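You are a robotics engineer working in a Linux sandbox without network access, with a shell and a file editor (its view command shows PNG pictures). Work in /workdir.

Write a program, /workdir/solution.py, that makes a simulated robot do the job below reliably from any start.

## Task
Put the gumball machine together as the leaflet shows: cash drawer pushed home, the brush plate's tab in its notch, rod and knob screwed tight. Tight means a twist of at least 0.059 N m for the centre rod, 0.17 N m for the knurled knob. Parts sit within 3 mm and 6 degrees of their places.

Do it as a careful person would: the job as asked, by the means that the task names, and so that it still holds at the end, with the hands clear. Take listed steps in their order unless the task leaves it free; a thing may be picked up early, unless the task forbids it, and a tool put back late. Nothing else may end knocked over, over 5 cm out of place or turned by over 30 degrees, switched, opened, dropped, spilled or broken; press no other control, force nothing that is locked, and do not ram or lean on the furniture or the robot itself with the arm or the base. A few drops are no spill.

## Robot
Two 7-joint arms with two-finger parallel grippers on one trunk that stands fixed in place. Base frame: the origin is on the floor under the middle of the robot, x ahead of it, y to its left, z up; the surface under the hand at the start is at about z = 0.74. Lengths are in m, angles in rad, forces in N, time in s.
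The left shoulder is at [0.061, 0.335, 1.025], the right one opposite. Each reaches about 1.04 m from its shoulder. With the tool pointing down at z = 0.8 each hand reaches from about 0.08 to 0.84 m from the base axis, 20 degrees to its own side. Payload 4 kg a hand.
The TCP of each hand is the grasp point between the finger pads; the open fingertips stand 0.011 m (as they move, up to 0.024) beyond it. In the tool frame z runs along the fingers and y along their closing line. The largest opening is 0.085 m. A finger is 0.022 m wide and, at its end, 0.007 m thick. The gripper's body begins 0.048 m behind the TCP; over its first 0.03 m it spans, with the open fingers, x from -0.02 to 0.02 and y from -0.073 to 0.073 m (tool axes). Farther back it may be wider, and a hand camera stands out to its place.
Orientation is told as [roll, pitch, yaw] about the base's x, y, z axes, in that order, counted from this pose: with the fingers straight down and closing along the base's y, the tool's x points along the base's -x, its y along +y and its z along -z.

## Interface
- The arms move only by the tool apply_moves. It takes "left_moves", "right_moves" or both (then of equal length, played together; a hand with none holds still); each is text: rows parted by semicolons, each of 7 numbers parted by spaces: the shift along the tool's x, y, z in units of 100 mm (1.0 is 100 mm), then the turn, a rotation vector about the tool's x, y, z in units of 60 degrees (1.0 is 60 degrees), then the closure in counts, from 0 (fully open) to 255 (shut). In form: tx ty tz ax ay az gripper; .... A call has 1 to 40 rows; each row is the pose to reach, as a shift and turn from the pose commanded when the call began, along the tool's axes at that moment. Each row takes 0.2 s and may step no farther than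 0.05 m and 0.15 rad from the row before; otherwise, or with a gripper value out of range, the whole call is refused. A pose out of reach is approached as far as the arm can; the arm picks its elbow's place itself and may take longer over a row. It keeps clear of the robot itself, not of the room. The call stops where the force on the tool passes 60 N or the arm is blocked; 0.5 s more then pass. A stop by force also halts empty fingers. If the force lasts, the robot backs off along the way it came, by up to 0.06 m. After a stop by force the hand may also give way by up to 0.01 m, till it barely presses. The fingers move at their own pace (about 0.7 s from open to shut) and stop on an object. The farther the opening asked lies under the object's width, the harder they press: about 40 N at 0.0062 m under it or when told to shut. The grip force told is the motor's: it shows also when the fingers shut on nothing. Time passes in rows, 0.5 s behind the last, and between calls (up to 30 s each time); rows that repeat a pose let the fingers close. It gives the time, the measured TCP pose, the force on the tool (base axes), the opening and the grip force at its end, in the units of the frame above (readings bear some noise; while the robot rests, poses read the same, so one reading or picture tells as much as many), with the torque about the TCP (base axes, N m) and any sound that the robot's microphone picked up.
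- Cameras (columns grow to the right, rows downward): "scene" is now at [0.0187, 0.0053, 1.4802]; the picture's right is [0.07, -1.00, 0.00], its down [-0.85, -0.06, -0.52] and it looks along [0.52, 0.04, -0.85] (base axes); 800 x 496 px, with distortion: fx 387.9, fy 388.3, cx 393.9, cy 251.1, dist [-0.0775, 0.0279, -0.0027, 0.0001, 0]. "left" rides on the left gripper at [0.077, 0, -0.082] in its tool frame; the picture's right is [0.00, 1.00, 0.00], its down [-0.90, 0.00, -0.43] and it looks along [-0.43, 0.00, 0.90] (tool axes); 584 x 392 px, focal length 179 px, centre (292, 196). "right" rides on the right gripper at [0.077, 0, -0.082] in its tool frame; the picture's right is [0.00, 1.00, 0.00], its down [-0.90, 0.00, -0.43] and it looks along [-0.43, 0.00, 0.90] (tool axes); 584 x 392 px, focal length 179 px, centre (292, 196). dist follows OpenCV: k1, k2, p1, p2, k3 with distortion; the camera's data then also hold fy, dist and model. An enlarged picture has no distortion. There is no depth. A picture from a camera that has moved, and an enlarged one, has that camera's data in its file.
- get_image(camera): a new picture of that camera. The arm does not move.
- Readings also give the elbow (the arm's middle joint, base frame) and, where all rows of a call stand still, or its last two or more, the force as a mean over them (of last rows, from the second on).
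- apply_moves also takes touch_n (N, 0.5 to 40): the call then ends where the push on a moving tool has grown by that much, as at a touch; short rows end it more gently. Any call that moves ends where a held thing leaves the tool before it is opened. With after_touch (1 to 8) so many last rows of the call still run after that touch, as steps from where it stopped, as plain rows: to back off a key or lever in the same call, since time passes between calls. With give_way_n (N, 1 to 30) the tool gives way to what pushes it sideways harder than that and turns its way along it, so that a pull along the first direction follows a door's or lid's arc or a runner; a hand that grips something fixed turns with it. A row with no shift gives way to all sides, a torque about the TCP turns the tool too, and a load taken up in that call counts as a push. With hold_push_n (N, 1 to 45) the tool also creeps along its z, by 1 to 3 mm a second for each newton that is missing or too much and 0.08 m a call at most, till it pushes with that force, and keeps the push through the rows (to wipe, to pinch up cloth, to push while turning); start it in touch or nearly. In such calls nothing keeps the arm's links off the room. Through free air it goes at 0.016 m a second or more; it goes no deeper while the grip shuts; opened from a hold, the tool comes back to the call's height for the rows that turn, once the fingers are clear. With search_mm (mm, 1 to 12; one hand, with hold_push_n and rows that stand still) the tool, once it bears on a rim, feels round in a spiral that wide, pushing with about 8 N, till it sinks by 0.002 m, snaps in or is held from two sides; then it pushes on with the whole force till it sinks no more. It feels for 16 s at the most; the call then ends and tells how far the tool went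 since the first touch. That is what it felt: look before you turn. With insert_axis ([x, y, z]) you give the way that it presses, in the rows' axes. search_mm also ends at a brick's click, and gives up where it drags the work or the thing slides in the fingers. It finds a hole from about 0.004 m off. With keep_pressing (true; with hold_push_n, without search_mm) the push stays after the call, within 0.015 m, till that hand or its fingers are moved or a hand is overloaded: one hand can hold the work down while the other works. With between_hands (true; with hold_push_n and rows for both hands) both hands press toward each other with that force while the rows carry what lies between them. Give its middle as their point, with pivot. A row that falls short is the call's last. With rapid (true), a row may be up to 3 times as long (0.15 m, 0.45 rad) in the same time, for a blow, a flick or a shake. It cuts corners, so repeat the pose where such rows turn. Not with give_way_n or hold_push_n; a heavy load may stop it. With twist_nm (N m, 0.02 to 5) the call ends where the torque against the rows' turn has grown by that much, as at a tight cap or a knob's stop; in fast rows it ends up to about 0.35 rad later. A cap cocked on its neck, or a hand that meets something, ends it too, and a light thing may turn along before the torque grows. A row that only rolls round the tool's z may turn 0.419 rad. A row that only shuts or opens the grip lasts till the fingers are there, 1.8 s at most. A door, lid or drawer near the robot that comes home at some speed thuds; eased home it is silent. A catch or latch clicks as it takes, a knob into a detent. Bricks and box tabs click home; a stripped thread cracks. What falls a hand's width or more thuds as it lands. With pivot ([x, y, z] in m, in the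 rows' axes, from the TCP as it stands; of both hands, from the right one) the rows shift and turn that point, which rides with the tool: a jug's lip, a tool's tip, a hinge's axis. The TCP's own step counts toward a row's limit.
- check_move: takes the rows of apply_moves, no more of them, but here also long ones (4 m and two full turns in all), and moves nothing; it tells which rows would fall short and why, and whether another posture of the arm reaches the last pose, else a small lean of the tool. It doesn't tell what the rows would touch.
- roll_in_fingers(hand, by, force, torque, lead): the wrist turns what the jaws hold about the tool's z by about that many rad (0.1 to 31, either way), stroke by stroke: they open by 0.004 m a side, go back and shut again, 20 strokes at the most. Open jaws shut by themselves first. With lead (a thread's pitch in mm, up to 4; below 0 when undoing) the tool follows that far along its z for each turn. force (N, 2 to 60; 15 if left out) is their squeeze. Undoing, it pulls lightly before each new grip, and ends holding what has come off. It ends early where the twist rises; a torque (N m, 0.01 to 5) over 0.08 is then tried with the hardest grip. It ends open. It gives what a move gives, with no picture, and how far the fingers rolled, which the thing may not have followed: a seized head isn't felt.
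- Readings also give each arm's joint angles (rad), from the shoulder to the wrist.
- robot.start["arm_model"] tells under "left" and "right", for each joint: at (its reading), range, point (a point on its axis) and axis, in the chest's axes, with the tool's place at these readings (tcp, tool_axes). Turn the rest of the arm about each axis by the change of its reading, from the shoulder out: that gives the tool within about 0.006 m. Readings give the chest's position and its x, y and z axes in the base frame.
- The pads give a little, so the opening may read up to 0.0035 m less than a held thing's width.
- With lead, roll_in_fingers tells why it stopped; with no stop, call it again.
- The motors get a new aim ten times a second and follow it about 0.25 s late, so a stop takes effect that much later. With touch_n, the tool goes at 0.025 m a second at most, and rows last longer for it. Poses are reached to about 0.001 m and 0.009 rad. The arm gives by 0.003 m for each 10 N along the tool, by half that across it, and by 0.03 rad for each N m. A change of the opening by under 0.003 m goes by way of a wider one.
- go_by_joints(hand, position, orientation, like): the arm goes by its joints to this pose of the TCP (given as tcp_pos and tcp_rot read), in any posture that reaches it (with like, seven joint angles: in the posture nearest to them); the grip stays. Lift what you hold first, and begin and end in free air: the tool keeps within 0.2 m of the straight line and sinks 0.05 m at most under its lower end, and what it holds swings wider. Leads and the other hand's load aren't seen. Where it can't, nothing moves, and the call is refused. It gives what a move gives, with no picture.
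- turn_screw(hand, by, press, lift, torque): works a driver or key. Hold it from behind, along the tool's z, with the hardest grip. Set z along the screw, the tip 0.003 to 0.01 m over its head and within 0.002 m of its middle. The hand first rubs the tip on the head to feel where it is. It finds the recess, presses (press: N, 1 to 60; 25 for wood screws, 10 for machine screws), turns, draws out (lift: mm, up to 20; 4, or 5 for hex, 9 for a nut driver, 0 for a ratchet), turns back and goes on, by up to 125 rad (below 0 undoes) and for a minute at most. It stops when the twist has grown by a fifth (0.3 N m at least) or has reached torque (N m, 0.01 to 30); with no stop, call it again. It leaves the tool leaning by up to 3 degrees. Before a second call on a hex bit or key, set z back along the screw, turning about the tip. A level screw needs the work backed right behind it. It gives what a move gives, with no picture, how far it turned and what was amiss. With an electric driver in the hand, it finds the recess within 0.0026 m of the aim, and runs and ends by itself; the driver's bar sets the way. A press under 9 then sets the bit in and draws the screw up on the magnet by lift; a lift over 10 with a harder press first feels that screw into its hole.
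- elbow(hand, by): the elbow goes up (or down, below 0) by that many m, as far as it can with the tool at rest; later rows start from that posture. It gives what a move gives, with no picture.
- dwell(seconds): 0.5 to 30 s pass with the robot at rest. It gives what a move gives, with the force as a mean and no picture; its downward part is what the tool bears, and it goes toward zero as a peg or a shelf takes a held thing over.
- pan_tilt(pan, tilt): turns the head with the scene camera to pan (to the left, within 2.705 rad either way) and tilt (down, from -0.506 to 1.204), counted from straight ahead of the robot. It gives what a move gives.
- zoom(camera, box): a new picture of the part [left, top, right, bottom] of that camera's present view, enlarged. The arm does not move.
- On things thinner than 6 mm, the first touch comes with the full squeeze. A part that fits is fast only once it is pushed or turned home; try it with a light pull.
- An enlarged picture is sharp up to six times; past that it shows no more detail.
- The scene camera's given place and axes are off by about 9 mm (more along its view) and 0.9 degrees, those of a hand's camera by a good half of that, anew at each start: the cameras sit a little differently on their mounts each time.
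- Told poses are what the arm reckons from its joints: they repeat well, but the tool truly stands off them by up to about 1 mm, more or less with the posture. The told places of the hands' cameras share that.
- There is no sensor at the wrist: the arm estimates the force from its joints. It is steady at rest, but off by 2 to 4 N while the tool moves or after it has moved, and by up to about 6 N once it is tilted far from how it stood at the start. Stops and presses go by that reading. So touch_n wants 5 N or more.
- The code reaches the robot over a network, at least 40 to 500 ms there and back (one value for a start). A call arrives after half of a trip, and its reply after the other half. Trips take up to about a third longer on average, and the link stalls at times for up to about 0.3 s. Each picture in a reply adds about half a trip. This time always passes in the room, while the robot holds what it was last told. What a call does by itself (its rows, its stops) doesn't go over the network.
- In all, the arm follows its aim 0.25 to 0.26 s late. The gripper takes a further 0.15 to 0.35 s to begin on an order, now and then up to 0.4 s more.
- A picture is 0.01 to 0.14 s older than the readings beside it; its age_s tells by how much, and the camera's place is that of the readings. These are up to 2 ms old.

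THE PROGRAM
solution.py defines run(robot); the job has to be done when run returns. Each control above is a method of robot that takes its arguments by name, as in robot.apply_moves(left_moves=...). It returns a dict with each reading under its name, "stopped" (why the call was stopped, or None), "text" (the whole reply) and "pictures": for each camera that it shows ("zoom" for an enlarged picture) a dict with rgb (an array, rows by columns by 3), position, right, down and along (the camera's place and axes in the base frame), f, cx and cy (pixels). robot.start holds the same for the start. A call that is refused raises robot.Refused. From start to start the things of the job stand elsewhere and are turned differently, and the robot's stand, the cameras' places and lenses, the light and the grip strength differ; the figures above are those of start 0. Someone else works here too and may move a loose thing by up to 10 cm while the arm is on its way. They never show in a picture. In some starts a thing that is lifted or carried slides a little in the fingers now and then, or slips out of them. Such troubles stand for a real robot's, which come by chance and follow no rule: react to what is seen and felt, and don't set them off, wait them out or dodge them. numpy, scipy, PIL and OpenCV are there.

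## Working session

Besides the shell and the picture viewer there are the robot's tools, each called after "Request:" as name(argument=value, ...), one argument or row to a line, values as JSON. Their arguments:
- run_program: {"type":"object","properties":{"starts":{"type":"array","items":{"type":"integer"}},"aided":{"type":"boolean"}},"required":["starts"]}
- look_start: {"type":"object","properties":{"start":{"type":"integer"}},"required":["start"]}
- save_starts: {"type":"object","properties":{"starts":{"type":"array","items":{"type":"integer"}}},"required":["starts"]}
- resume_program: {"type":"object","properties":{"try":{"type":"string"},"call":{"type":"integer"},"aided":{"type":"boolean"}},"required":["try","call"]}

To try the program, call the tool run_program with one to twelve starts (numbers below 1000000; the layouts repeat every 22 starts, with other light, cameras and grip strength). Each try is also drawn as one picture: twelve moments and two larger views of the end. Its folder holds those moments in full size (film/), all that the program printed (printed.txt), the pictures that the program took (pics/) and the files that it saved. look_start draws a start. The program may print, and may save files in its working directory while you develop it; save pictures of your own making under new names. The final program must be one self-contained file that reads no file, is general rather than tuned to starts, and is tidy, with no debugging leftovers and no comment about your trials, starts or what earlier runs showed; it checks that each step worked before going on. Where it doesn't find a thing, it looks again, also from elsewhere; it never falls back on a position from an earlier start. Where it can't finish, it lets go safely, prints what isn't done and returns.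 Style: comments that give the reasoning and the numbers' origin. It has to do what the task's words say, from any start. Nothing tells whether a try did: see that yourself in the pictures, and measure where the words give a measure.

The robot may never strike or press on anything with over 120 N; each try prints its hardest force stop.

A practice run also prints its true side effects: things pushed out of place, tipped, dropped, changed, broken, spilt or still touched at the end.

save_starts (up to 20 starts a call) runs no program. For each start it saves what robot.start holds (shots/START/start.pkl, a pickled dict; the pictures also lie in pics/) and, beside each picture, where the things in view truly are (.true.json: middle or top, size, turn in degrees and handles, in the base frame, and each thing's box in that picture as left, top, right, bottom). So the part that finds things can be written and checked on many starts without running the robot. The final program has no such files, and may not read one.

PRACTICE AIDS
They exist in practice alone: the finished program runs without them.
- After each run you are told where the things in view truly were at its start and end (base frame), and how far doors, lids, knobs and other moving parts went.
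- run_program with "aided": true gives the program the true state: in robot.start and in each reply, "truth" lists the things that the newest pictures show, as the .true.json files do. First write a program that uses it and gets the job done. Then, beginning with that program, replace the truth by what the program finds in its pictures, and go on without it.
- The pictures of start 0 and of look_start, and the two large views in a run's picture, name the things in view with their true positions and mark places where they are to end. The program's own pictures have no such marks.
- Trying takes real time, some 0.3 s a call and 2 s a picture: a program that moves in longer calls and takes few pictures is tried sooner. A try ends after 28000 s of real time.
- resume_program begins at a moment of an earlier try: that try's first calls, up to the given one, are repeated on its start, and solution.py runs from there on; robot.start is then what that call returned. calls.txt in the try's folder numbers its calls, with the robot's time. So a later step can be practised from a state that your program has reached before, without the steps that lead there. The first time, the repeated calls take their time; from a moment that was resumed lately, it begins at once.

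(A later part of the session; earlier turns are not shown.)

```bash
cd /workdir; ls; ls dev; wc -l src/*; cat dev/mk.sh; cat dev/hook.py
```

```text
dev
pics
runs
shots
solution.py
src
start0
_res.py
d1.py
e1.py
e10.py
e11.py
e12.py
e2.py
e3.py
e4.py
e5.py
e6.py
e7.py
e8.py
e9.py
ed.py
edit_a.py
edit_b.py
edit_c.py
edit_d.py
edit_e.py
edit_f.py
edit_g.py
edit_h.py
g1.py
g2.py
g3.py
g4.py
g5.py
hook.py
kin.py
lay.py
lib0.py
lib1.py
lib2.py
lv.py
maps.pkl
meas.py
mk.sh
mkres.sh
models.py
mos.py
p1.py
p2.py
src_021
src_031
src_mid
sum.sh
t1.py
t10.py
t2.py
t3.py
t4.py
t5.py
t6.py
t7.py
t8.py
t9.py
v1.py
v10.py
v11.py
v12.py
v13.py
v14.py
v15.py
v16.py
v17.py
v18.py
v19.py
v2.py
v3.py
v4.py
v5.py
v6.py
v7.py
v8.py
v9.py
vt.py
x1.py
x2.py
x3.py
x4.py
x5.py
x5k.py
x6.py
   107 src/s1_base.py
   194 src/s2_shapes.py
   224 src/s3_view.py
   159 src/s4_find.py
   244 src/s5_arm.py
   457 src/s6_plan.py
   332 src/s7_scout.py
   435 src/s8_job.py
  2152 total
#!/bin/sh
cd /workdir; cat src/s?_*.py > solution.py; [ "$1" = final ] || cat dev/hook.py $1 >> solution.py; python3 -m pyflakes solution.py 2>/dev/null; python3 -c "import solution"; wc -l solution.py


# ======== DEV HOOK
import time as _t, pickle as _p, traceback as _tb
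np.set_printoptions(precision=1, suppress=True, linewidth=200)
_TR = {}; _STATES = {}; _LOG = []; _S = dict(n=0, clock=0, t0=_t.time())
def _tpose(t):
    n = t['name'].split()[-1]; y = np.radians(t['yaw']); c = np.array(t['centre'])
    c = c + {'body': .006, 'plate': .0027}.get(n, 0) * unit(y + np.pi / 2)
    return upright(c, y, t['foot_top_z'][0])
def _err(name, pose):
    t = _TR.get(name)
    if not t: return ''
    T = _tpose(t); per = SHAPES[name].period
    return 'err %s%s tt%s' % ((pose - T)[:3, 3] * 1000, ' y%.1f' % np.degrees(wrap(yaw_of(pose) - yaw_of(T), per)) if per else '', t.get('tilt'))
def _say(*a): print('[%d %.0fs]' % (_S['n'], _S['clock']), *a)
class _Robot:
    def __init__(s, r): s.r = r; s.start = r.start; s.Refused = r.Refused
    def __getattr__(s, k):
        def call(**kw):
            rep = getattr(s.r, k)(**kw); _S['n'] += 1; _S['clock'] = rep.get('clock', _S['clock']); _S['rep'] = rep
            for t in rep.get('truth') or []:
                nm = t['name'].split()[-1]; old = _TR.get(nm); _TR[nm] = t
                if old and nm in SHAPES and nm not in _S.setdefault('handled', set()) and not any(a.load == nm for a in _S['job'].arms) and norm(np.subtract(old['centre'], t['centre'])) > .003:
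                    _say('  MOVED', nm, np.subtract(t['centre'], old['centre']) * 1000, 'yaw', t['yaw'] - old['yaw'], 'tilt', t.get('tilt'))
                if k == 'zoom' and not any(a.load == nm for a in _S['job'].arms): _S.setdefault('handled', set()).discard(nm)
            for a in _S['job'].arms if 'job' in _S else []:
                if a.load: _S.setdefault('handled', set()).update([a.load] + (_S['job'].mounted if a.load == 'body' else []))
            for sd in ('left', 'right'):
                j = np.array(rep.get(sd + '_joint angles', [0, 0, 0, 1, 0, 1, 0]))
                if (j[5] < .3 or abs(j[4]) > 2 or abs(j[6]) > 2.9 or j[5] > 1.98 or abs(j[2]) > 1.2) and norm(j - _S.get(sd, 0)) > .2: _say('  JOINTS', sd, np.round(j, 2).tolist(), 'elbow', rep[sd + '_elbow']); _S[sd] = j
            snd = [l for l in rep['text'].split('\n') if 'sound' in l.lower() or 'microphone' in l.lower()]
            if snd or rep.get('stopped') and 'as much as was asked' not in rep['stopped'] and 'twist' not in rep['stopped']: _say('  !', k, rep.get('stopped'), snd)
            if 'job' in _S:
                j = _S['job']
                _STATES[_S['n']] = _p.dumps(({a: b for a, b in vars(j).items() if a not in ('robot', 'arms', 'planner', 'close_ups')},
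                    [{a: b for a, b in vars(m).items() if a not in ('robot', 'whole_picture')} for m in j.arms]))
            if k == 'zoom':
                pic = rep['pictures']['zoom']; _S['pic'] = _S['n']
                _LOG.append(dict(n=_S['n'], cam=kw['camera'], truth=rep.get('truth'), pic={**{a: b for a, b in pic.items() if a != 'rgb'}}))
            return rep
        return call
def _wrap(cls, name, after=None, before=None):
    old = getattr(cls, name)
    def new(self, *a, **k):
        if before: before(self, *a, **k)
        r = old(self, *a, **k)
        if after: after(self, r, *a, **k)
        return r
    setattr(cls, name, new)
def _viewed(arm, v, pts):
    _LOG[-1].update(told=v.told, mount=arm.mount.copy(), tool=arm.tool.copy(), opening=arm.opening, load=arm.load, held=arm.held, things=dict(_S['job'].things), why=_tb.extract_stack()[-3].name)
_wrap(Arm, 'view', _viewed)
def _matched(v, r, shape, pose):
    why = _tb.extract_stack()[-3].name
    if why in ('candidates', 'sightings', 'calibrate_scene', 'locate'): return
    name = [n for d in (SHAPES, MOUNTED) for n, s in d.items() if s.hull is shape.hull][0]
    _LOG[-1].setdefault('fits', []).append((name, shape.hull is not SHAPES[name].hull, pose))
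    if why != 'calibrate' or r[0] < .5: _say(' ', why, name, 'm %.2f/%.2f' % r, 'lean %.1f' % np.degrees(lean_of(pose)), _err(name, pose))
_wrap(View, 'match', _matched)
_wrap(Job, 'calibrate', lambda j, r, arm: _say('calibrated', arm.side, arm.mount * 1000))
_wrap(Job, 'calibrate_scene', lambda j, r: _say('scene', j.scene_mount * 1000, '|', ' '.join('%s %s' % (n, _err(n, T)[4:].split(' tt')[0]) for n, T in j.things.items())))
_wrap(Job, 'grasp', lambda j, r, n, p: _say('  opening %.1f' % (p.arm.opening * 1000)), lambda j, n, p: _say('GRASP', n, p.arm.side, 'h %.2f t %.2f cost %.2f' % (p.grip[3], p.grip[4], p.cost)))
_wrap(Job, 'lower', lambda j, r, arm, g, *u, **k: _say('  lowered short %.1f' % (r * 1000), 'off', ((arm.tool @ arm.held) - g)[:2, 3] * 1000, 'F', np.array(_S['rep'][arm.side + '_ft_force'])))
_wrap(Arm, 'press', lambda a, r, *x, **k: _say('  pressed, foot z %.1f' % (((a.tool @ a.held)[2, 3] - TABLE) * 1000)))
_wrap(Job, 'drawer_gap', lambda j, r, arm: _say('  gap %.1f' % (r * 1000)))
_wrap(Job, 'set_aside', None, lambda j, n, l, s: _say('ASIDE', n))
_wrap(Job, 'shift_body', None, lambda j, s: _say('SLIDE', (s - j.things['body'])[:2, 3] * 1000))
_wrap(Job, 'inspect', lambda j, r, n, g: (not r or n in ('body', 'plate')) and _say('  inspected', n, r, _err(n, j.things[n]) if r else ''))
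_wrap(Job, 'put_back', None, lambda j, a: _say('PUT BACK', a.load))
_wrap(Job, 'doubt', None, lambda j, n, d=None: _say('DOUBT', n, '' if d is None else 'dropped from %s' % (d[:3, 3] * 1000)))
def _fallen(j, r, n, g):
    t = _TR.get(n, {})
    _say('  fallen', n, None if r is None else 'mid %s lean %.1f' % (put(r, SHAPES[n].middle) * 1000, np.degrees(lean_of(r))), 'true', np.array(t.get('centre', [0])) * 1000, t.get('tilt'))
_wrap(Job, 'measure_fallen', _fallen)
def _inhand(j, r, arm):
    _say('  held: grip point at', put(arm.held, np.array(GRIPS[arm.load].point)) * 1000, 'lean %.1f' % np.degrees(lean_of(arm.tool @ arm.held)))
_wrap(Job, 'look_in_hand', _inhand)
_wrap(Job, 'hunt', None, lambda j, n: _say('HUNT', n))
_wrap(Arm, 'roll', lambda a, r, *x: _say('  rolled', r, 'z %.1f' % ((a.real[2] - TABLE) * 1000)))
_wrap(Job, '__init__', lambda j, r, rb: _S.update(job=j))
_run = run
def run(robot):
    try: _run(_Robot(robot))
    except Exception: print(_tb.format_exc())
    _p.dump(_LOG, open('log.pkl', 'wb')); _p.dump(_STATES, open('states.pkl', 'wb'))
    _say('END real %.0fs cpu %.0fs' % (_t.time() - _S['t0'], _t.process_time()))

def _resume(robot, run, n, **given):
    """A job in the state that it had after call n (a zoom) of that run."""
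    import glob, os
    d = '/workdir/runs/' + run; L = _p.load(open(d + '/log.pkl', 'rb'))
    files = sorted(glob.glob(d + '/pics/*_zoom.png'), key=lambda f: int(f.split('/')[-1].split('_')[0]))
    st = _p.load(open('/workdir/shots/0/start.pkl', 'rb'))
    r = _Robot(robot); _S['n'] = n
    r.start = dict(robot.start); r.start['pictures'] = {c: robot.get_image(camera=c)['pictures'][c] for c in ('left', 'right')}
    job = Job(r)
    if os.path.exists(d + '/states.pkl'):
        a, b = _p.loads(_p.load(open(d + '/states.pkl', 'rb'))[n]); vars(job).update(a)
        for arm, x in zip(job.arms, b): vars(arm).update(x); arm.read(robot.start)
    else:
        for arm in job.arms:
            e = [e for e in L if e['cam'] == arm.side and e['n'] <= n][-1]
            arm.mount, arm.calibrated = e['mount'], True
            if e['n'] == n: arm.load, arm.held, job.things = e['load'], e['held'], dict(e['things'])
            arm.closure = 255 if arm.load else int(np.clip(round((0.0853 - arm.opening) / 0.000335), 0, 255))
            if norm(arm.pose[:3] - arm.parking[:3]) < .005: arm.pose = arm.parking
        line = [l for l in open(d + '/printed.txt') if ' scene [' in l][0]
        job.scene_mount = np.array(line.split('scene [')[1].split(']')[0].split(), float) / 1000; job.scene_error = 0.; job.site = job.things['body']
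    vars(job).update(given)
    sc = [(e, f) for e, f in zip(L, files) if e['cam'] == 'scene' and e['n'] <= n]
    if sc:
        e, f = sc[-1]; pic = dict(e['pic'], rgb=cv2.imread(f)[:, :, ::-1].copy())
        job.chart(View(pic, camera_of(pic), job.scene_mount))
    return job
def _dev(f):
    def run(robot):
        try: f(robot)
        except Exception: print(_tb.format_exc())
        _p.dump(_LOG, open('log.pkl', 'wb')); _p.dump(_STATES, open('states.pkl', 'wb'))
        _say('END real %.0fs cpu %.0fs' % (_t.time() - _S['t0'], _t.process_time()))
    return run
```

```bash
cd /workdir; cat src/s1*; cat src/s2*
```

```text
"""Puts the gumball machine together.

The leaflet's order is drawer, wheel, brush plate, rod, globe, top ring, lid, knob.

Seeing:   every part is a small model of its edges. The scene camera finds the parts roughly.
          The hand cameras, whose mounts are first measured on a part, fit the edges to a few
          tenths of a millimetre: on the table, in the fingers and on the machine.
Planning: for each part a hand, a grip and a way are chosen that are in reach and clear of the
          other things. Where there is none, the part is first set down at a better place. The
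          body is brought nearer if a hand could not work over it.
Mounting: parts go on by touch. Depth and a picture have to agree that a part is home before
          the next one is fetched.
Mishaps:  a part that has been moved, or has slipped out of the fingers, is looked for again. If
          it has tipped over, it is stood up before it is mounted.

Lengths are in m and angles in rad, but for the part models, which are in mm.
"""
from collections import namedtuple
from contextlib import suppress
from copy import copy
from functools import cached_property
from itertools import product

import cv2
import numpy as np
from scipy.optimize import least_squares
from scipy.spatial.transform import Rotation

TABLE = 0.740       # height of the table top
MM = 0.001
UP = np.array([0.0, 0.0, 1.0])
LEVEL = 0.045       # a part that leans less counts as level: under half of the 6 degrees allowed
TIPPED = 0.6        # one that leans more has tipped over
norm = np.linalg.norm


class Setback(Exception):
    """A step has failed, and may be tried again after a new look. lost: a thing whose place is no
    longer known. dropped: its last frame, if it may have fallen or tipped from there."""

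    def __init__(self, text, lost=None, dropped=None):
        super().__init__(text)
        self.lost, self.dropped = lost, dropped


class GiveUp(Exception):
    """The job cannot go on."""


def wrap(angle, period=2 * np.pi):
    return (angle + period / 2) % period - period / 2


def unit(angle):
    """The level direction at this angle (or directions, at these angles)."""
    return np.stack([np.cos(angle), np.sin(angle), np.zeros_like(angle)], axis=-1)


def spin(rotvec):
    return cv2.Rodrigues(np.asarray(rotvec, float))[0]


def frame(origin, axes):
    result = np.eye(4)
    result[:3, :3], result[:3, 3] = axes, origin
    return result


def upright(xy, yaw=0.0, z=TABLE):
    """The frame of a part that stands level. Its origin is the middle of its foot."""
    return frame([xy[0], xy[1], z], spin(UP * yaw))


def moved(pose, change):
    """The frame, shifted by change[:3] and turned about its origin by change[3:] (base axes)."""
    return frame(pose[:3, 3] + change[:3], spin(change[3:]) @ pose[:3, :3])


def turned(pose, point, rotvec):
    """The frame, turned about this point."""
    return frame(point, spin(rotvec)) @ frame(-point, np.eye(3)) @ pose


def put(pose, points):
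    return points @ pose[:3, :3].T + pose[:3, 3]


def yaw_of(pose):
    return np.arctan2(pose[1, 0] - pose[0, 1], pose[0, 0] + pose[1, 1])


def lean_of(pose):
    return np.arccos(np.clip(pose[2, 2], -1, 1))


def lying(pose):
    return TIPPED < lean_of(pose) < np.pi - TIPPED


def apart(a, b):
    """The level distance between two frames."""
    return norm(a[:2, 3] - b[:2, 3])


def corners(x0, x1, y0, y1, z0, z1):
    return np.array(list(product((x0, x1), (y0, y1), (z0, z1))), float)


# ---------------------------------------------------------------- the parts

def arc(radius, z, first=0, last=360, step=3):
    """Points and directions of a level circle or a piece of one."""
    count = max(int(np.radians(last - first) * radius / step), (last - first) // 30, 2)
    angles = np.radians(first + (last - first) * (np.arange(count) + 0.5) / count)
    return np.c_[radius * unit(angles) + z * UP, unit(angles + np.pi / 2)]


def line(*stops, step=3):
    """Points and directions of straight edges from stop to stop."""
    pieces = []
    for a, b in zip(np.array(stops, float), np.array(stops[1:], float)):
        count = max(2, int(norm(b - a) / step))
        along = (np.arange(count)[:, None] + 1) / (count + 1)
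        pieces.append(np.c_[a + (b - a) * along, np.tile((b - a) / norm(b - a), (count, 1))])
    return np.vstack(pieces)


def oblong(x0, x1, y0, y1, z):
    return line((x0, y0, z), (x1, y0, z), (x1, y1, z), (x0, y1, z), (x0, y0, z))


def hexagon(radius, z):
    return line(*(radius * unit(np.radians(30 + 60 * np.arange(7.0))) + z * UP), step=1.5)


class Shape:
    """What a camera can see of a part, in the part's own frame.

    edges:  arcs and lines.
    walls:  (radius, bottom, top) of round walls, whose outline depends on the viewpoint.
    ball:   (radius, middle's height, bottom, top) of a round belly, likewise.
    tubes:  (inner radius, outer radius, bottom, top), and
    blocks: (x0, x1, y0, y1, bottom, top): the solids that hide edges behind them.
    period: the turn after which it looks the same; 0 for any turn.
    flip:   the x about which it looks nearly the same after half a turn, if any.
    colour: its class in View.colours, and patch: (radius, height) of a disc that shows it.
    falls:  the leans in which it may come to lie after a fall, and can be stood up from.
    faint:  how clearly its edges show, if less than those of the others.
    """

    def __init__(self, edges, walls=(), ball=None, tubes=(), blocks=(), period=0.0,
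                 flip=None, colour=None, patch=None, falls=(), faint=1.0):
        self.fixed, self.walls, self.ball = np.vstack(edges), walls, ball
        self.tubes, self.blocks, self.period = tubes, blocks, period
        self.flip, self.colour, self.patch, self.faint = flip, colour, patch, faint
        circle = unit(np.arange(16) * np.pi / 8)
        self.solids = [corners(*block) * MM for block in blocks]
        self.solids += [np.r_[r * circle + low * UP, r * circle + high * UP] * MM
                        for *_, r, low, high in (*tubes, *walls * bool(ball))]
        if ball:
            radius, middle, low, high = ball
            self.solids.append(np.vstack([np.sqrt(radius ** 2 - (z - middle) ** 2) * circle + z * UP
                                          for z in np.linspace(low, high, 10)]) * MM)
        self.hull = np.vstack(self.solids)
        self.height = self.hull[:, 2].max()
        self.radius = norm(self.hull[:, :2], axis=1).max()
        self.middle = self.height / 2 * UP
        self.rests = [self.laid(spin([0, lean, 0])) for lean in (0, *falls)]
        # For planning, upright columns: middle x and y, half length and width, rounding, top.
        columns = [((x0 + x1) / 2, (y0 + y1) / 2, (x1 - x0) / 2, (y1 - y0) / 2, 0, top)
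                   for x0, x1, y0, y1, _, top in blocks]
        columns += [(0, 0, 0, 0, r, top) for *_, r, _, top in (*tubes, *walls)]
        if ball:
            columns += [(0, 0, 0, 0, ball[0] * np.cos(a), ball[1] + ball[0] * np.sin(a + 0.35))
                        for a in (0, 0.35, 0.7)]
        self.columns = np.array(columns) * MM

    def laid(self, axes):
        """The part's frame when it rests with these axes on the ground, its middle over the origin."""
        return frame(-axes @ self.middle * [1, 1, 0] - (self.hull @ axes[2]).min() * UP, axes)

    def ground(self, pose):
        """The level frame under the part's middle, at the height of its lowest point."""
        return upright(put(pose, self.middle), z=put(pose, self.hull)[:, 2].min())

    def spread(self, pose):
        """How far the part reaches over the ground from its middle."""
        return norm((put(pose, self.hull) - put(pose, self.middle))[:, :2], axis=1).max()

    def strip(self, direction, reach):
        """The shape without the edges that lie farther than this (mm) from its axis, that way."""
        shape = copy(self)
        shape.fixed = self.fixed[abs(self.fixed[:, :3] @ direction) < reach]
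        return shape

    def edges(self, pose, camera):
        """The points and directions (own frame, m) of the edges that the camera's place sees."""
        eye = (camera - pose[:3, 3]) @ pose[:3, :3] / MM
        found = [self.fixed]
        for radius, low, high in self.walls:
            if norm(eye[:2]) > radius:
                for side in (-1, 1):
                    foot = radius * unit(np.arctan2(eye[1], eye[0])
                                         + side * np.arccos(radius / norm(eye[:2])))
                    found.append(line(foot + low * UP, foot + high * UP))
        if self.ball:
            radius, middle, low, high = self.ball
            sight = eye - middle * UP
            share = radius / norm(sight)
            axes = np.linalg.svd(sight[None])[2][[1, 2, 0]]
            ring = arc(radius * np.sqrt(1 - share ** 2), 0)
            ring = np.c_[ring[:, :3] @ axes + sight * share ** 2 + middle * UP, ring[:, 3:] @ axes]
            found.append(ring[(ring[:, 2] > low) & (ring[:, 2] < high)])
        found = np.vstack(found)
        rays = eye - found[:, :3]
        rays /= norm(rays, axis=1, keepdims=True)
        x, y, z = (found[:, None, :3] + rays[:, None] * np.geomspace(1.5, 130, 40)[:, None]).T
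        r = np.hypot(x, y)
        skin = 0.4      # so that an edge isn't hidden by the solid that it belongs to
        hidden = np.zeros(x.shape, bool)
        for inner, outer, low, high in self.tubes:
            hidden |= ((r > inner + skin * (inner > 0)) & (r < outer - skin)
                       & (z > low) & (z < high - skin))
        for x0, x1, y0, y1, low, high in self.blocks:
            hidden |= ((x > x0 + skin) & (x < x1 - skin) & (y > y0 + skin) & (y < y1 - skin)
                       & (z > low) & (z < high - skin))
        # An edge seen nearly end on is short in the picture, so its points are thinned out.
        crowded = np.arange(len(found)) * 0.618 % 1 > 1.5 * norm(np.cross(rays, found[:, 3:]), axis=1)
        found = found[~hidden.any(axis=0) & ~crowded]
        return found[:, :3] * MM, found[:, 3:]


# All sizes are measured in hand-camera pictures. Chrome sides mirror the table, so chrome parts
# are known mainly by their top edges.
SHAPES = dict(
    # The body's x points out of the drawer's slot, its -y to the notch and the coin handle.
    body=Shape([arc(48, 100.7), arc(42.6, 98.9),                                # chrome rim
                arc(37.3, 93.7, -80, 260),                                      # ledge, with the notch
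                oblong(-49.5, 49.5, -49.5, 49.5, 77.3), oblong(-57.2, 57.2, -57.2, 57.2, 11),
                line((49.5, -26.5, 13), (49.5, -26.5, 36), (49.5, 26.5, 36), (49.5, 26.5, 13)),   # slot
                line((-28.7, -52.8, 34), (28.7, -52.8, 34), (28.7, -52.8, 75.7),
                     (-28.7, -52.8, 75.7), (-28.7, -52.8, 34)),                 # coin plate
                oblong(-18.6, 18.6, -69.5, -62, 57.5)],                         # coin handle
               tubes=[(37.3, 48, 77, 94), (42.7, 48, 94, 100)],
               blocks=[(-57.5, 57.5, -57.5, 57.5, 0, 11), (-49.5, 49.5, -49.5, 49.5, 0, 77),
                       (-18.6, 18.6, -69.5, -62, 47, 57)],
               period=2 * np.pi, colour='red', patch=(55, 45)),
    # The drawer's x points to its handle.
    drawer=Shape([line((25.8, -24.7, 21.6), (-50, -24.7, 21.6)), line((25.8, 24.7, 21.6), (-50, 24.7, 21.6)),
                  line((-52, -22.7, 20), (-52, 22.7, 20)),
                  line((25.8, -22.1, 21.6), (-48, -22.1, 21.6), (-48, 22.1, 21.6), (25.8, 22.1, 21.6)),
                  line((25.8, -24.7, 0), (-52, -24.7, 0), (-52, 24.7, 0), (25.8, 24.7, 0)),
                  oblong(25.8, 28.3, -27.8, 27.8, 24.9),
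                  line((28.3, -27.8, 24.9), (28.3, -27.8, 0), (28.3, 27.8, 0), (28.3, 27.8, 24.9)),
                  line((28.3, -6, 20.4), (51, -6, 20.4), (51, 6, 20.4), (28.3, 6, 20.4))],
                 blocks=[(-52, 25.8, -24.7, 24.7, 0, 21), (25.8, 28.3, -27.8, 27.8, 0, 24.9),
                         (28.3, 52, -6, 6, 4, 20)],
                 period=2 * np.pi, flip=-12, colour='black', patch=(27, 12)),
    wheel=Shape([arc(36.55, 11), arc(36.55, 0), arc(12, 25.5), arc(7.4, 25.5)],
                tubes=[(0, 36.5, 0, 11), (7.4, 12, 11, 25.5)], colour='white', patch=(35, 11)),
    # The plate's -y points to its tab.
    plate=Shape([arc(36.4, 3, -80, 260), arc(32.2, 3, -18, 198), arc(16.5, 14.1), arc(12.4, 14.1),
                 line((-5.3, -36, 3), (-5.3, -42, 3), (5.3, -42, 3), (5.3, -36, 3)),
                 line((17, -6.1, 3), (30, -10.8, 3)), line((-17, -6.1, 3), (-30, -10.8, 3))],
                tubes=[(32.3, 36.4, 0, 3), (12.4, 16.5, 0, 14)],
                period=2 * np.pi, colour='pale', patch=(35, 3)),
    rod=Shape([arc(2, 135, step=0.6), hexagon(6.85, 106), hexagon(6.85, 0),
               *(line(6.85 * unit(a), 6.85 * unit(a) + 106 * UP, step=4) for a in np.radians(30 + 60 * np.arange(6)))],
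              walls=[(3, 107, 134)], tubes=[(0, 6.1, 0, 106), (0, 3, 106, 135)],
              period=np.pi / 3, colour='other', patch=(30, 115), falls=[np.pi / 2], faint=0.8),
    block=Shape([oblong(-35, 35, -30, 30, 11.7), oblong(-35, 35, -30, 30, 0)],
                blocks=[(-35, 35, -30, 30, 0, 11.7)], period=np.pi, colour='wood', patch=(32, 12)),
    # A globe that has tipped over rests anywhere on its belly, at most till its neck touches.
    globe=Shape([arc(26.1, 111.5), arc(23, 113), arc(39, 0.3)],
                walls=[(41.5, 0, 8), (26.1, 100, 113)], ball=(57.7, 47.8, 8, 98),
                colour='glass', patch=(52, 48), falls=[1.27, 1.59, 1.9, 2.16], faint=0.8),
    ring=Shape([arc(29.8, 13), arc(29.8, 0), arc(21.9, 13), arc(12, 13), arc(8.1, 13)],
               walls=[(29.8, 0, 13)], tubes=[(22, 29.8, 0, 13)], colour='black', patch=(29, 10)),
    lid=Shape([arc(33.9, 5.9), arc(33.9, 0), arc(11, 26), arc(3.6, 26)],
              tubes=[(0, 34, 0, 6), (0, 29, 6, 11), (0, 21, 11, 15), (0, 11, 15, 26)],
              colour='red', patch=(33, 8)),
    knob=Shape([arc(12.28, 4.1), arc(12.28, 14.1), arc(10.45, 16.9), arc(8, 0), arc(3.15, 0, step=1)],
               walls=[(12.28, 4.1, 14.1)], tubes=[(0, 8, 0, 4.6), (0, 12.3, 4.1, 14.1), (0, 10.5, 13.6, 17.3)],
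               colour='pale', patch=(11, 16), falls=[np.pi / 2, np.pi]))
# What still shows of a part once it is in the machine.
MOUNTED = dict(
    SHAPES,
    drawer=Shape([oblong(25.8, 28.3, -27.8, 27.8, 24.9),
                  line((28.3, -27.8, 24.9), (28.3, -27.8, 0), (28.3, 27.8, 0), (28.3, 27.8, 24.9)),
                  line((28.3, -6, 20.4), (51, -6, 20.4), (51, 6, 20.4), (28.3, 6, 20.4))],
                 blocks=[(25.8, 28.3, -27.8, 27.8, 0, 24.9), (28.3, 52, -6, 6, 4, 20)], period=2 * np.pi),
    wheel=Shape([arc(36.55, 11), arc(12, 25.5), arc(7.4, 25.5)],
                tubes=[(7.4, 12, 11, 25.5), (37.3, 48, 0, 16), (42.7, 48, 16, 22)]),
    rod=Shape([arc(2, 135, step=1), hexagon(6.85, 106)], walls=[(3, 107, 134)],
              tubes=[(0, 6.1, 0, 106), (0, 3, 106, 135)], period=np.pi / 3, faint=0.7))
# The top of the body's coin handle, and the air on both sides of it.
HANDLE, FLANKS = (Shape([line((x0, y, 57.5), (x1, y, 57.5)) for x0, x1 in spans for y in (-64, -66, -68)],
                        tubes=SHAPES['body'].tubes, blocks=SHAPES['body'].blocks[:2])
                  for spans in ([(-17, 17)], [(-34, -22), (22, 34)]))
PEG = 0.012     # the rod stands this high on its block
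```

```bash
cd /workdir; cat src/s5*
```

```text
# ---------------------------------------------------------------- the arms
# A hand's pose is (x, y, z, heading, tilt, cant). With no tilt and cant the fingers point down,
# and the heading is the way from the TCP to the hand's camera. A tilt swings the fingers toward
# the camera's side, a cant sideways. Changing the heading alone keeps a held part level.

UPPER_ARM, FOREARM, HAND = 0.4208, 0.3143, 0.3095   # from the arm's model
STRETCH = 0.718                                     # shoulder to wrist; the straight arm has 0.735


def tool_frame(pose):
    c, s = np.cos(pose[3]), np.sin(pose[3])
    return frame(pose[:3], np.array([[c, s, 0], [s, -c, 0], [0, 0, -1]]) @ spin([pose[5], pose[4], 0]))


def pose_of(tool, heading):
    """The pose of this tool frame, with its heading within half a turn of the given one."""
    heading += wrap(np.arctan2(tool[1, 0] + tool[0, 1], tool[0, 0] - tool[1, 1]) - heading)
    level = tool_frame([0, 0, 0, heading, 0, 0])
    cant, tilt, _ = Rotation.from_matrix(level[:3, :3].T @ tool[:3, :3]).as_rotvec()
    return np.r_[tool[:3, 3], heading, tilt, cant]


def shifted(pose, shift):
    return np.r_[pose[:3] + shift, pose[3:]]


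def backed(pose, distance):
    """The pose, drawn back along the fingers."""
    return shifted(pose, -distance * tool_frame(pose)[:3, 2])


def look_pose(point, heading, tilt, height):
    """The pose, this high over the point, whose camera has the point clear of the fingers:
    0.27 rad from their direction."""
    camera = 0.077 * np.array([np.cos(tilt), np.sin(tilt)]) + 0.082 * np.array([-np.sin(tilt), np.cos(tilt)])
    ahead = camera[0] + (height + camera[1]) * np.tan(tilt - 0.27)
    return np.r_[point - ahead * unit(heading) + height * UP, heading, tilt, 0]


def between(a, b, step, turn):
    """Even steps from pose a to pose b, without a."""
    count = max(1, int(np.ceil(max(norm((b - a)[:3]) / step, norm((b - a)[3:]) / turn))))
    return [a + (b - a) * (i + 1) / count for i in range(count)]


def fingertip(opening):
    """How far the fingertips stand beyond the TCP. They swing on links 57 mm long."""
    return np.sqrt(0.05715 ** 2 - (opening / 2 - 0.0055) ** 2) - 0.0324


def finger_solids(opening):
    """What of the hand its camera sees: pads, fingers, links and palm, in the tool's frame."""
    half, tip = opening / 2 / MM, fingertip(opening) / MM
    right = [corners(-12, 12, half - 1.2, half + 8, tip - 38, tip + 0.5),
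             corners(-14, 14, half + 5, half + 19, tip - 60, tip - 17),
             np.r_[corners(-20, 20, half - 1, half + 32, tip - 44, tip - 42), corners(-20, 20, 5, 75, -62, -58)]]
    return [solid * MM for solid in (*right, *(solid * [1, -1, 1] for solid in right),
                                     corners(-38, 38, -40, 40, -85, -48))]


def hand_lumps(opening):
    """The hand as lumps (x, y, z, level radius, half height) in the tool's frame."""
    half, tip = opening / 2 / MM, fingertip(opening) / MM
    right = [(6, half + 4, tip - 6, 7), (-6, half + 4, tip - 6, 7), (0, half + 8, tip - 28, 13),
             (0, half + 14, tip - 55, 20), (0, 53, -58, 21), (0, 22, -68, 21), (52, 22, -150, 26)]
    middle = [(0, 0, -116, 39), (0, 0, -170, 48), (0, 0, -240, 50),     # palm and wrist
              (90, 0, -94, 20), (62, 0, -95, 16), (-38, 0, -98, 18)]    # camera, bracket, plug
    lumps = np.array(right + [(x, -y, z, r) for x, y, z, r in right] + middle) * MM
    return lumps[:, [0, 1, 2, 3, 3]]


class Arm:
    """One arm, its hand and the hand's camera."""

    def __init__(self, robot, side):
        self.robot, self.side = robot, side
        self.sign = 1 if side == 'left' else -1
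        self.shoulder = np.array([0.061, 0.335 * self.sign, 1.025])
        # High, and out of the scene camera's view and the other arm's way.
        self.parking = np.array([0.67, 0.32 * self.sign, 1.24, 0, 0.7, 0])
        # The last joint is mid-range when the camera is on the far side, so it tells the winding.
        start = robot.start[side + '_tcp_pos']
        self.pose = np.r_[start, self.azimuth(start) - self.sign * robot.start[side + '_joint angles'][6], 0, 0]
        self.read(robot.start)
        self.follow()
        self.closure = 0
        self.whole_picture = robot.start['pictures'][side]
        self.camera = np.linalg.inv(self.tool) @ camera_of(self.whole_picture)
        self.mount = np.zeros(6)
        self.calibrated = False
        self.load = None            # the name of the part in the fingers,
        self.held = None            # and its frame in the tool's
        self.exit = []              # the poses that lead out of a tight place

    def read(self, reply):
        turn = Rotation.from_euler('xyz', reply[self.side + '_tcp_rot']).as_matrix()
        self.tool = frame(reply[self.side + '_tcp_pos'], turn @ np.diag([-1.0, 1, -1]))
        self.opening = reply[self.side + '_opening']
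        self.real = pose_of(self.tool, self.pose[3])

    def follow(self):
        """After a stop or a push, the commanded pose has followed the hand."""
        self.pose, self.marks = self.real, np.zeros((0, 6))

    def reckon(self):
        """Rows count from the commanded pose, which is not told. After a stop it is known only from
        one reading, and 5 mrad there are 3 mm after a long way. So the poses since then are fitted
        to their readings at rest, each as six marks round the TCP."""
        marks = 0.13 * np.r_[np.eye(3), -np.eye(3)]     # here 3 mrad weigh as much as 0.4 mm
        self.marks = np.r_[self.marks, np.c_[put(tool_frame(self.pose), marks), put(self.tool, marks)]]
        middle = self.marks.mean(axis=0)
        aimed, reached = np.hsplit(self.marks - middle, 2)
        turn = Rotation.align_vectors(reached, aimed)[0].as_matrix()
        change = frame(middle[3:] - turn @ middle[:3], turn)
        self.marks[:, :3] = put(change, self.marks[:, :3])
        self.pose = pose_of(change @ tool_frame(self.pose), self.pose[3])

    def parked(self):
        return norm(self.pose - self.parking) < 0.02

    def azimuth(self, point):
        return np.arctan2(point[1] - self.shoulder[1], point[0] - self.shoulder[0])

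    def pose_for(self, part, held):
        """The pose that brings a part, held so, to this frame."""
        return pose_of(part @ np.linalg.inv(held), self.azimuth(part[:3, 3]))

    def wrist(self, pose):
        """The wrist as seen from the shoulder, and the least and greatest level distance that it
        can have at its height. Nearer in, the upper arm would stand upright and flip over."""
        wrist = backed(pose, HAND)[:3] - self.shoulder
        least = UPPER_ARM * np.sin(0.2) + np.sqrt(max(
            FOREARM ** 2 - (UPPER_ARM * np.cos(0.2) - wrist[2]) ** 2, 0.2 ** 2))
        return wrist, least, np.sqrt(max(STRETCH ** 2 - wrist[2] ** 2, least ** 2))

    def reaches(self, pose):
        """Whether the arm takes this pose with some way left in every joint."""
        wrist, least, most = self.wrist(pose)
        azimuth = np.arctan2(wrist[1], wrist[0])
        if not least - MM <= norm(wrist[:2]) <= most + MM or abs(pose[3] - azimuth) > 2.55:
            return False
        slope = np.arctan2(wrist[2], norm(wrist[:2])) - np.arccos(
            (FOREARM ** 2 + wrist @ wrist - UPPER_ARM ** 2) / (2 * FOREARM * norm(wrist)))
        ahead, _, up = tool_frame(pose)[:3, 2] @ spin(azimuth * UP) @ spin([0, -slope, 0])
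        # The hand has to hang under the forearm's line: on its way across, the wrist would flip over.
        return up < -0.1 and 0.3 < np.arccos(np.clip(ahead, -1, 1)) < 1.95

    def in_reach(self, pose):
        """The pose, shifted toward the shoulder or away from it as far as the reach demands."""
        wrist, least, most = self.wrist(pose)
        distance = norm(wrist[:2])
        return shifted(pose, wrist * [1, 1, 0] * (np.clip(distance, least, most) / distance - 1))

    def play(self, poses, **options):
        """One row for each pose. Returns why the arm stopped short, or None."""
        while poses:
            # A call has 40 rows at most, and its turns stay under half a turn to be unambiguous.
            count = next((i for i, pose in enumerate(poses[:40]) if abs(pose[3] - self.pose[3]) > 2.8), 40)
            batch, poses = poses[:count], poses[count:]
            back = np.linalg.inv(tool_frame(self.pose))
            rows = []
            for pose in batch:
                change = back @ tool_frame(pose)
                row = np.r_[change[:3, 3] * 10, Rotation.from_matrix(change[:3, :3]).as_rotvec() * 3 / np.pi]
                rows.append(' '.join(f'{value:.5f}' for value in row) + f' {self.closure}')
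            reply = self.robot.apply_moves(**{self.side + '_moves': ';'.join(rows)}, **options)
            self.read(reply)
            self.pose, stopped, off = batch[-1], reply['stopped'], self.real - batch[-1]
            # The body's weight bends the arm by 15 mm; more than that is a fault.
            if not stopped and 'hold_push_n' not in options and (norm(off[:3]) > 0.02 or norm(off[3:]) > 0.08):
                stopped = 'it fell short'
            if stopped or 'hold_push_n' in options:
                self.follow()
            if self.load and 'left the tool' in (stopped or ''):
                self.read(self.robot.dwell(seconds=1))      # the fingers close on what is left
            if self.load and self.opening < GRIPS[self.load].width / 3:
                name, self.load = self.load, None
                raise Setback(f'the {name} has slipped out of the fingers', name, self.tool @ self.held)
            if stopped:
                return stopped
        return None

    def move(self, *goals, speed=0.15, touch=0):
        """Goes straight from goal to goal. With touch (N), returns whether it met something."""
        poses = [self.pose]
        for goal in goals:
            poses += between(poses[-1], goal, speed * 0.2, 0.13)
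        stopped = self.play(poses[1:], **({'touch_n': touch} if touch else {}))
        if stopped and not touch:
            raise Setback(f'the {self.side} arm was stopped: {stopped}')
        return bool(stopped)

    def leave(self):
        """Backs out of a tight place."""
        way, self.exit = self.exit, []
        self.move(*way, speed=0.08)

    def press(self, poses, force, **options):
        """Plays these poses while it pushes straight down."""
        down = [round(float(value), 4) for value in -self.tool[2, :3]]
        self.play(poses, hold_push_n=force, insert_axis=down, **options)

    def set_fingers(self, opening):
        """A count of closure is 0.335 mm."""
        self.closure = int(np.clip(round((0.0853 - opening) / 0.000335), 0, 255))
        self.play([self.pose])

    def release(self, opening):
        self.load = None
        self.set_fingers(opening)

    def roll(self, angle, torque):
        """Screws with the fingers. Returns how far they turned, and whether the twist was reached."""
        self.load = None
        reply = self.robot.roll_in_fingers(hand=self.side, by=angle, force=15, torque=torque,
                                           lead=float(np.copysign(PITCH / MM, angle)))
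        self.read(reply)
        self.follow()
        self.closure = int(np.clip(round((0.0853 - self.opening) / 0.000335), 0, 255))
        return reply['fingers rolled'], 'twist' in (reply['stopped'] or '')

    def view(self, points):
        """An enlarged picture of these points. The camera's frame is taken from the hand's at
        rest, so that what is measured in it goes with the poses that the hand is sent to."""
        self.read(self.robot.dwell(seconds=0.5))
        self.reckon()
        told = self.tool @ self.camera
        box = zoom_box(self.whole_picture, told @ frame(self.mount[:3], spin(self.mount[3:])), points)
        view = View(self.robot.zoom(camera=self.side, box=box)['pictures']['zoom'], told, self.mount)
        view.hidden = view.blind = view.outline(self.tool, finger_solids(self.opening))
        return view

    def shadow(self, view, tool):
        """A mask of what the held part hides in a view, with the tool at this frame."""
        return view.outline(tool @ self.held, SHAPES[self.load].solids if self.load != 'globe' else [])

    def would_see(self, pose, shape, place):
        """The share of a shape's edges that would show past fingers and load from this pose."""
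        tool = tool_frame(pose)
        view = View(self.whole_picture, tool @ self.camera, self.mount)
        view.hidden = view.outline(tool, finger_solids(self.opening)) | self.shadow(view, tool)
        return view.sample(1 - view.hidden, view.project(shape, place)[1]).mean()
```

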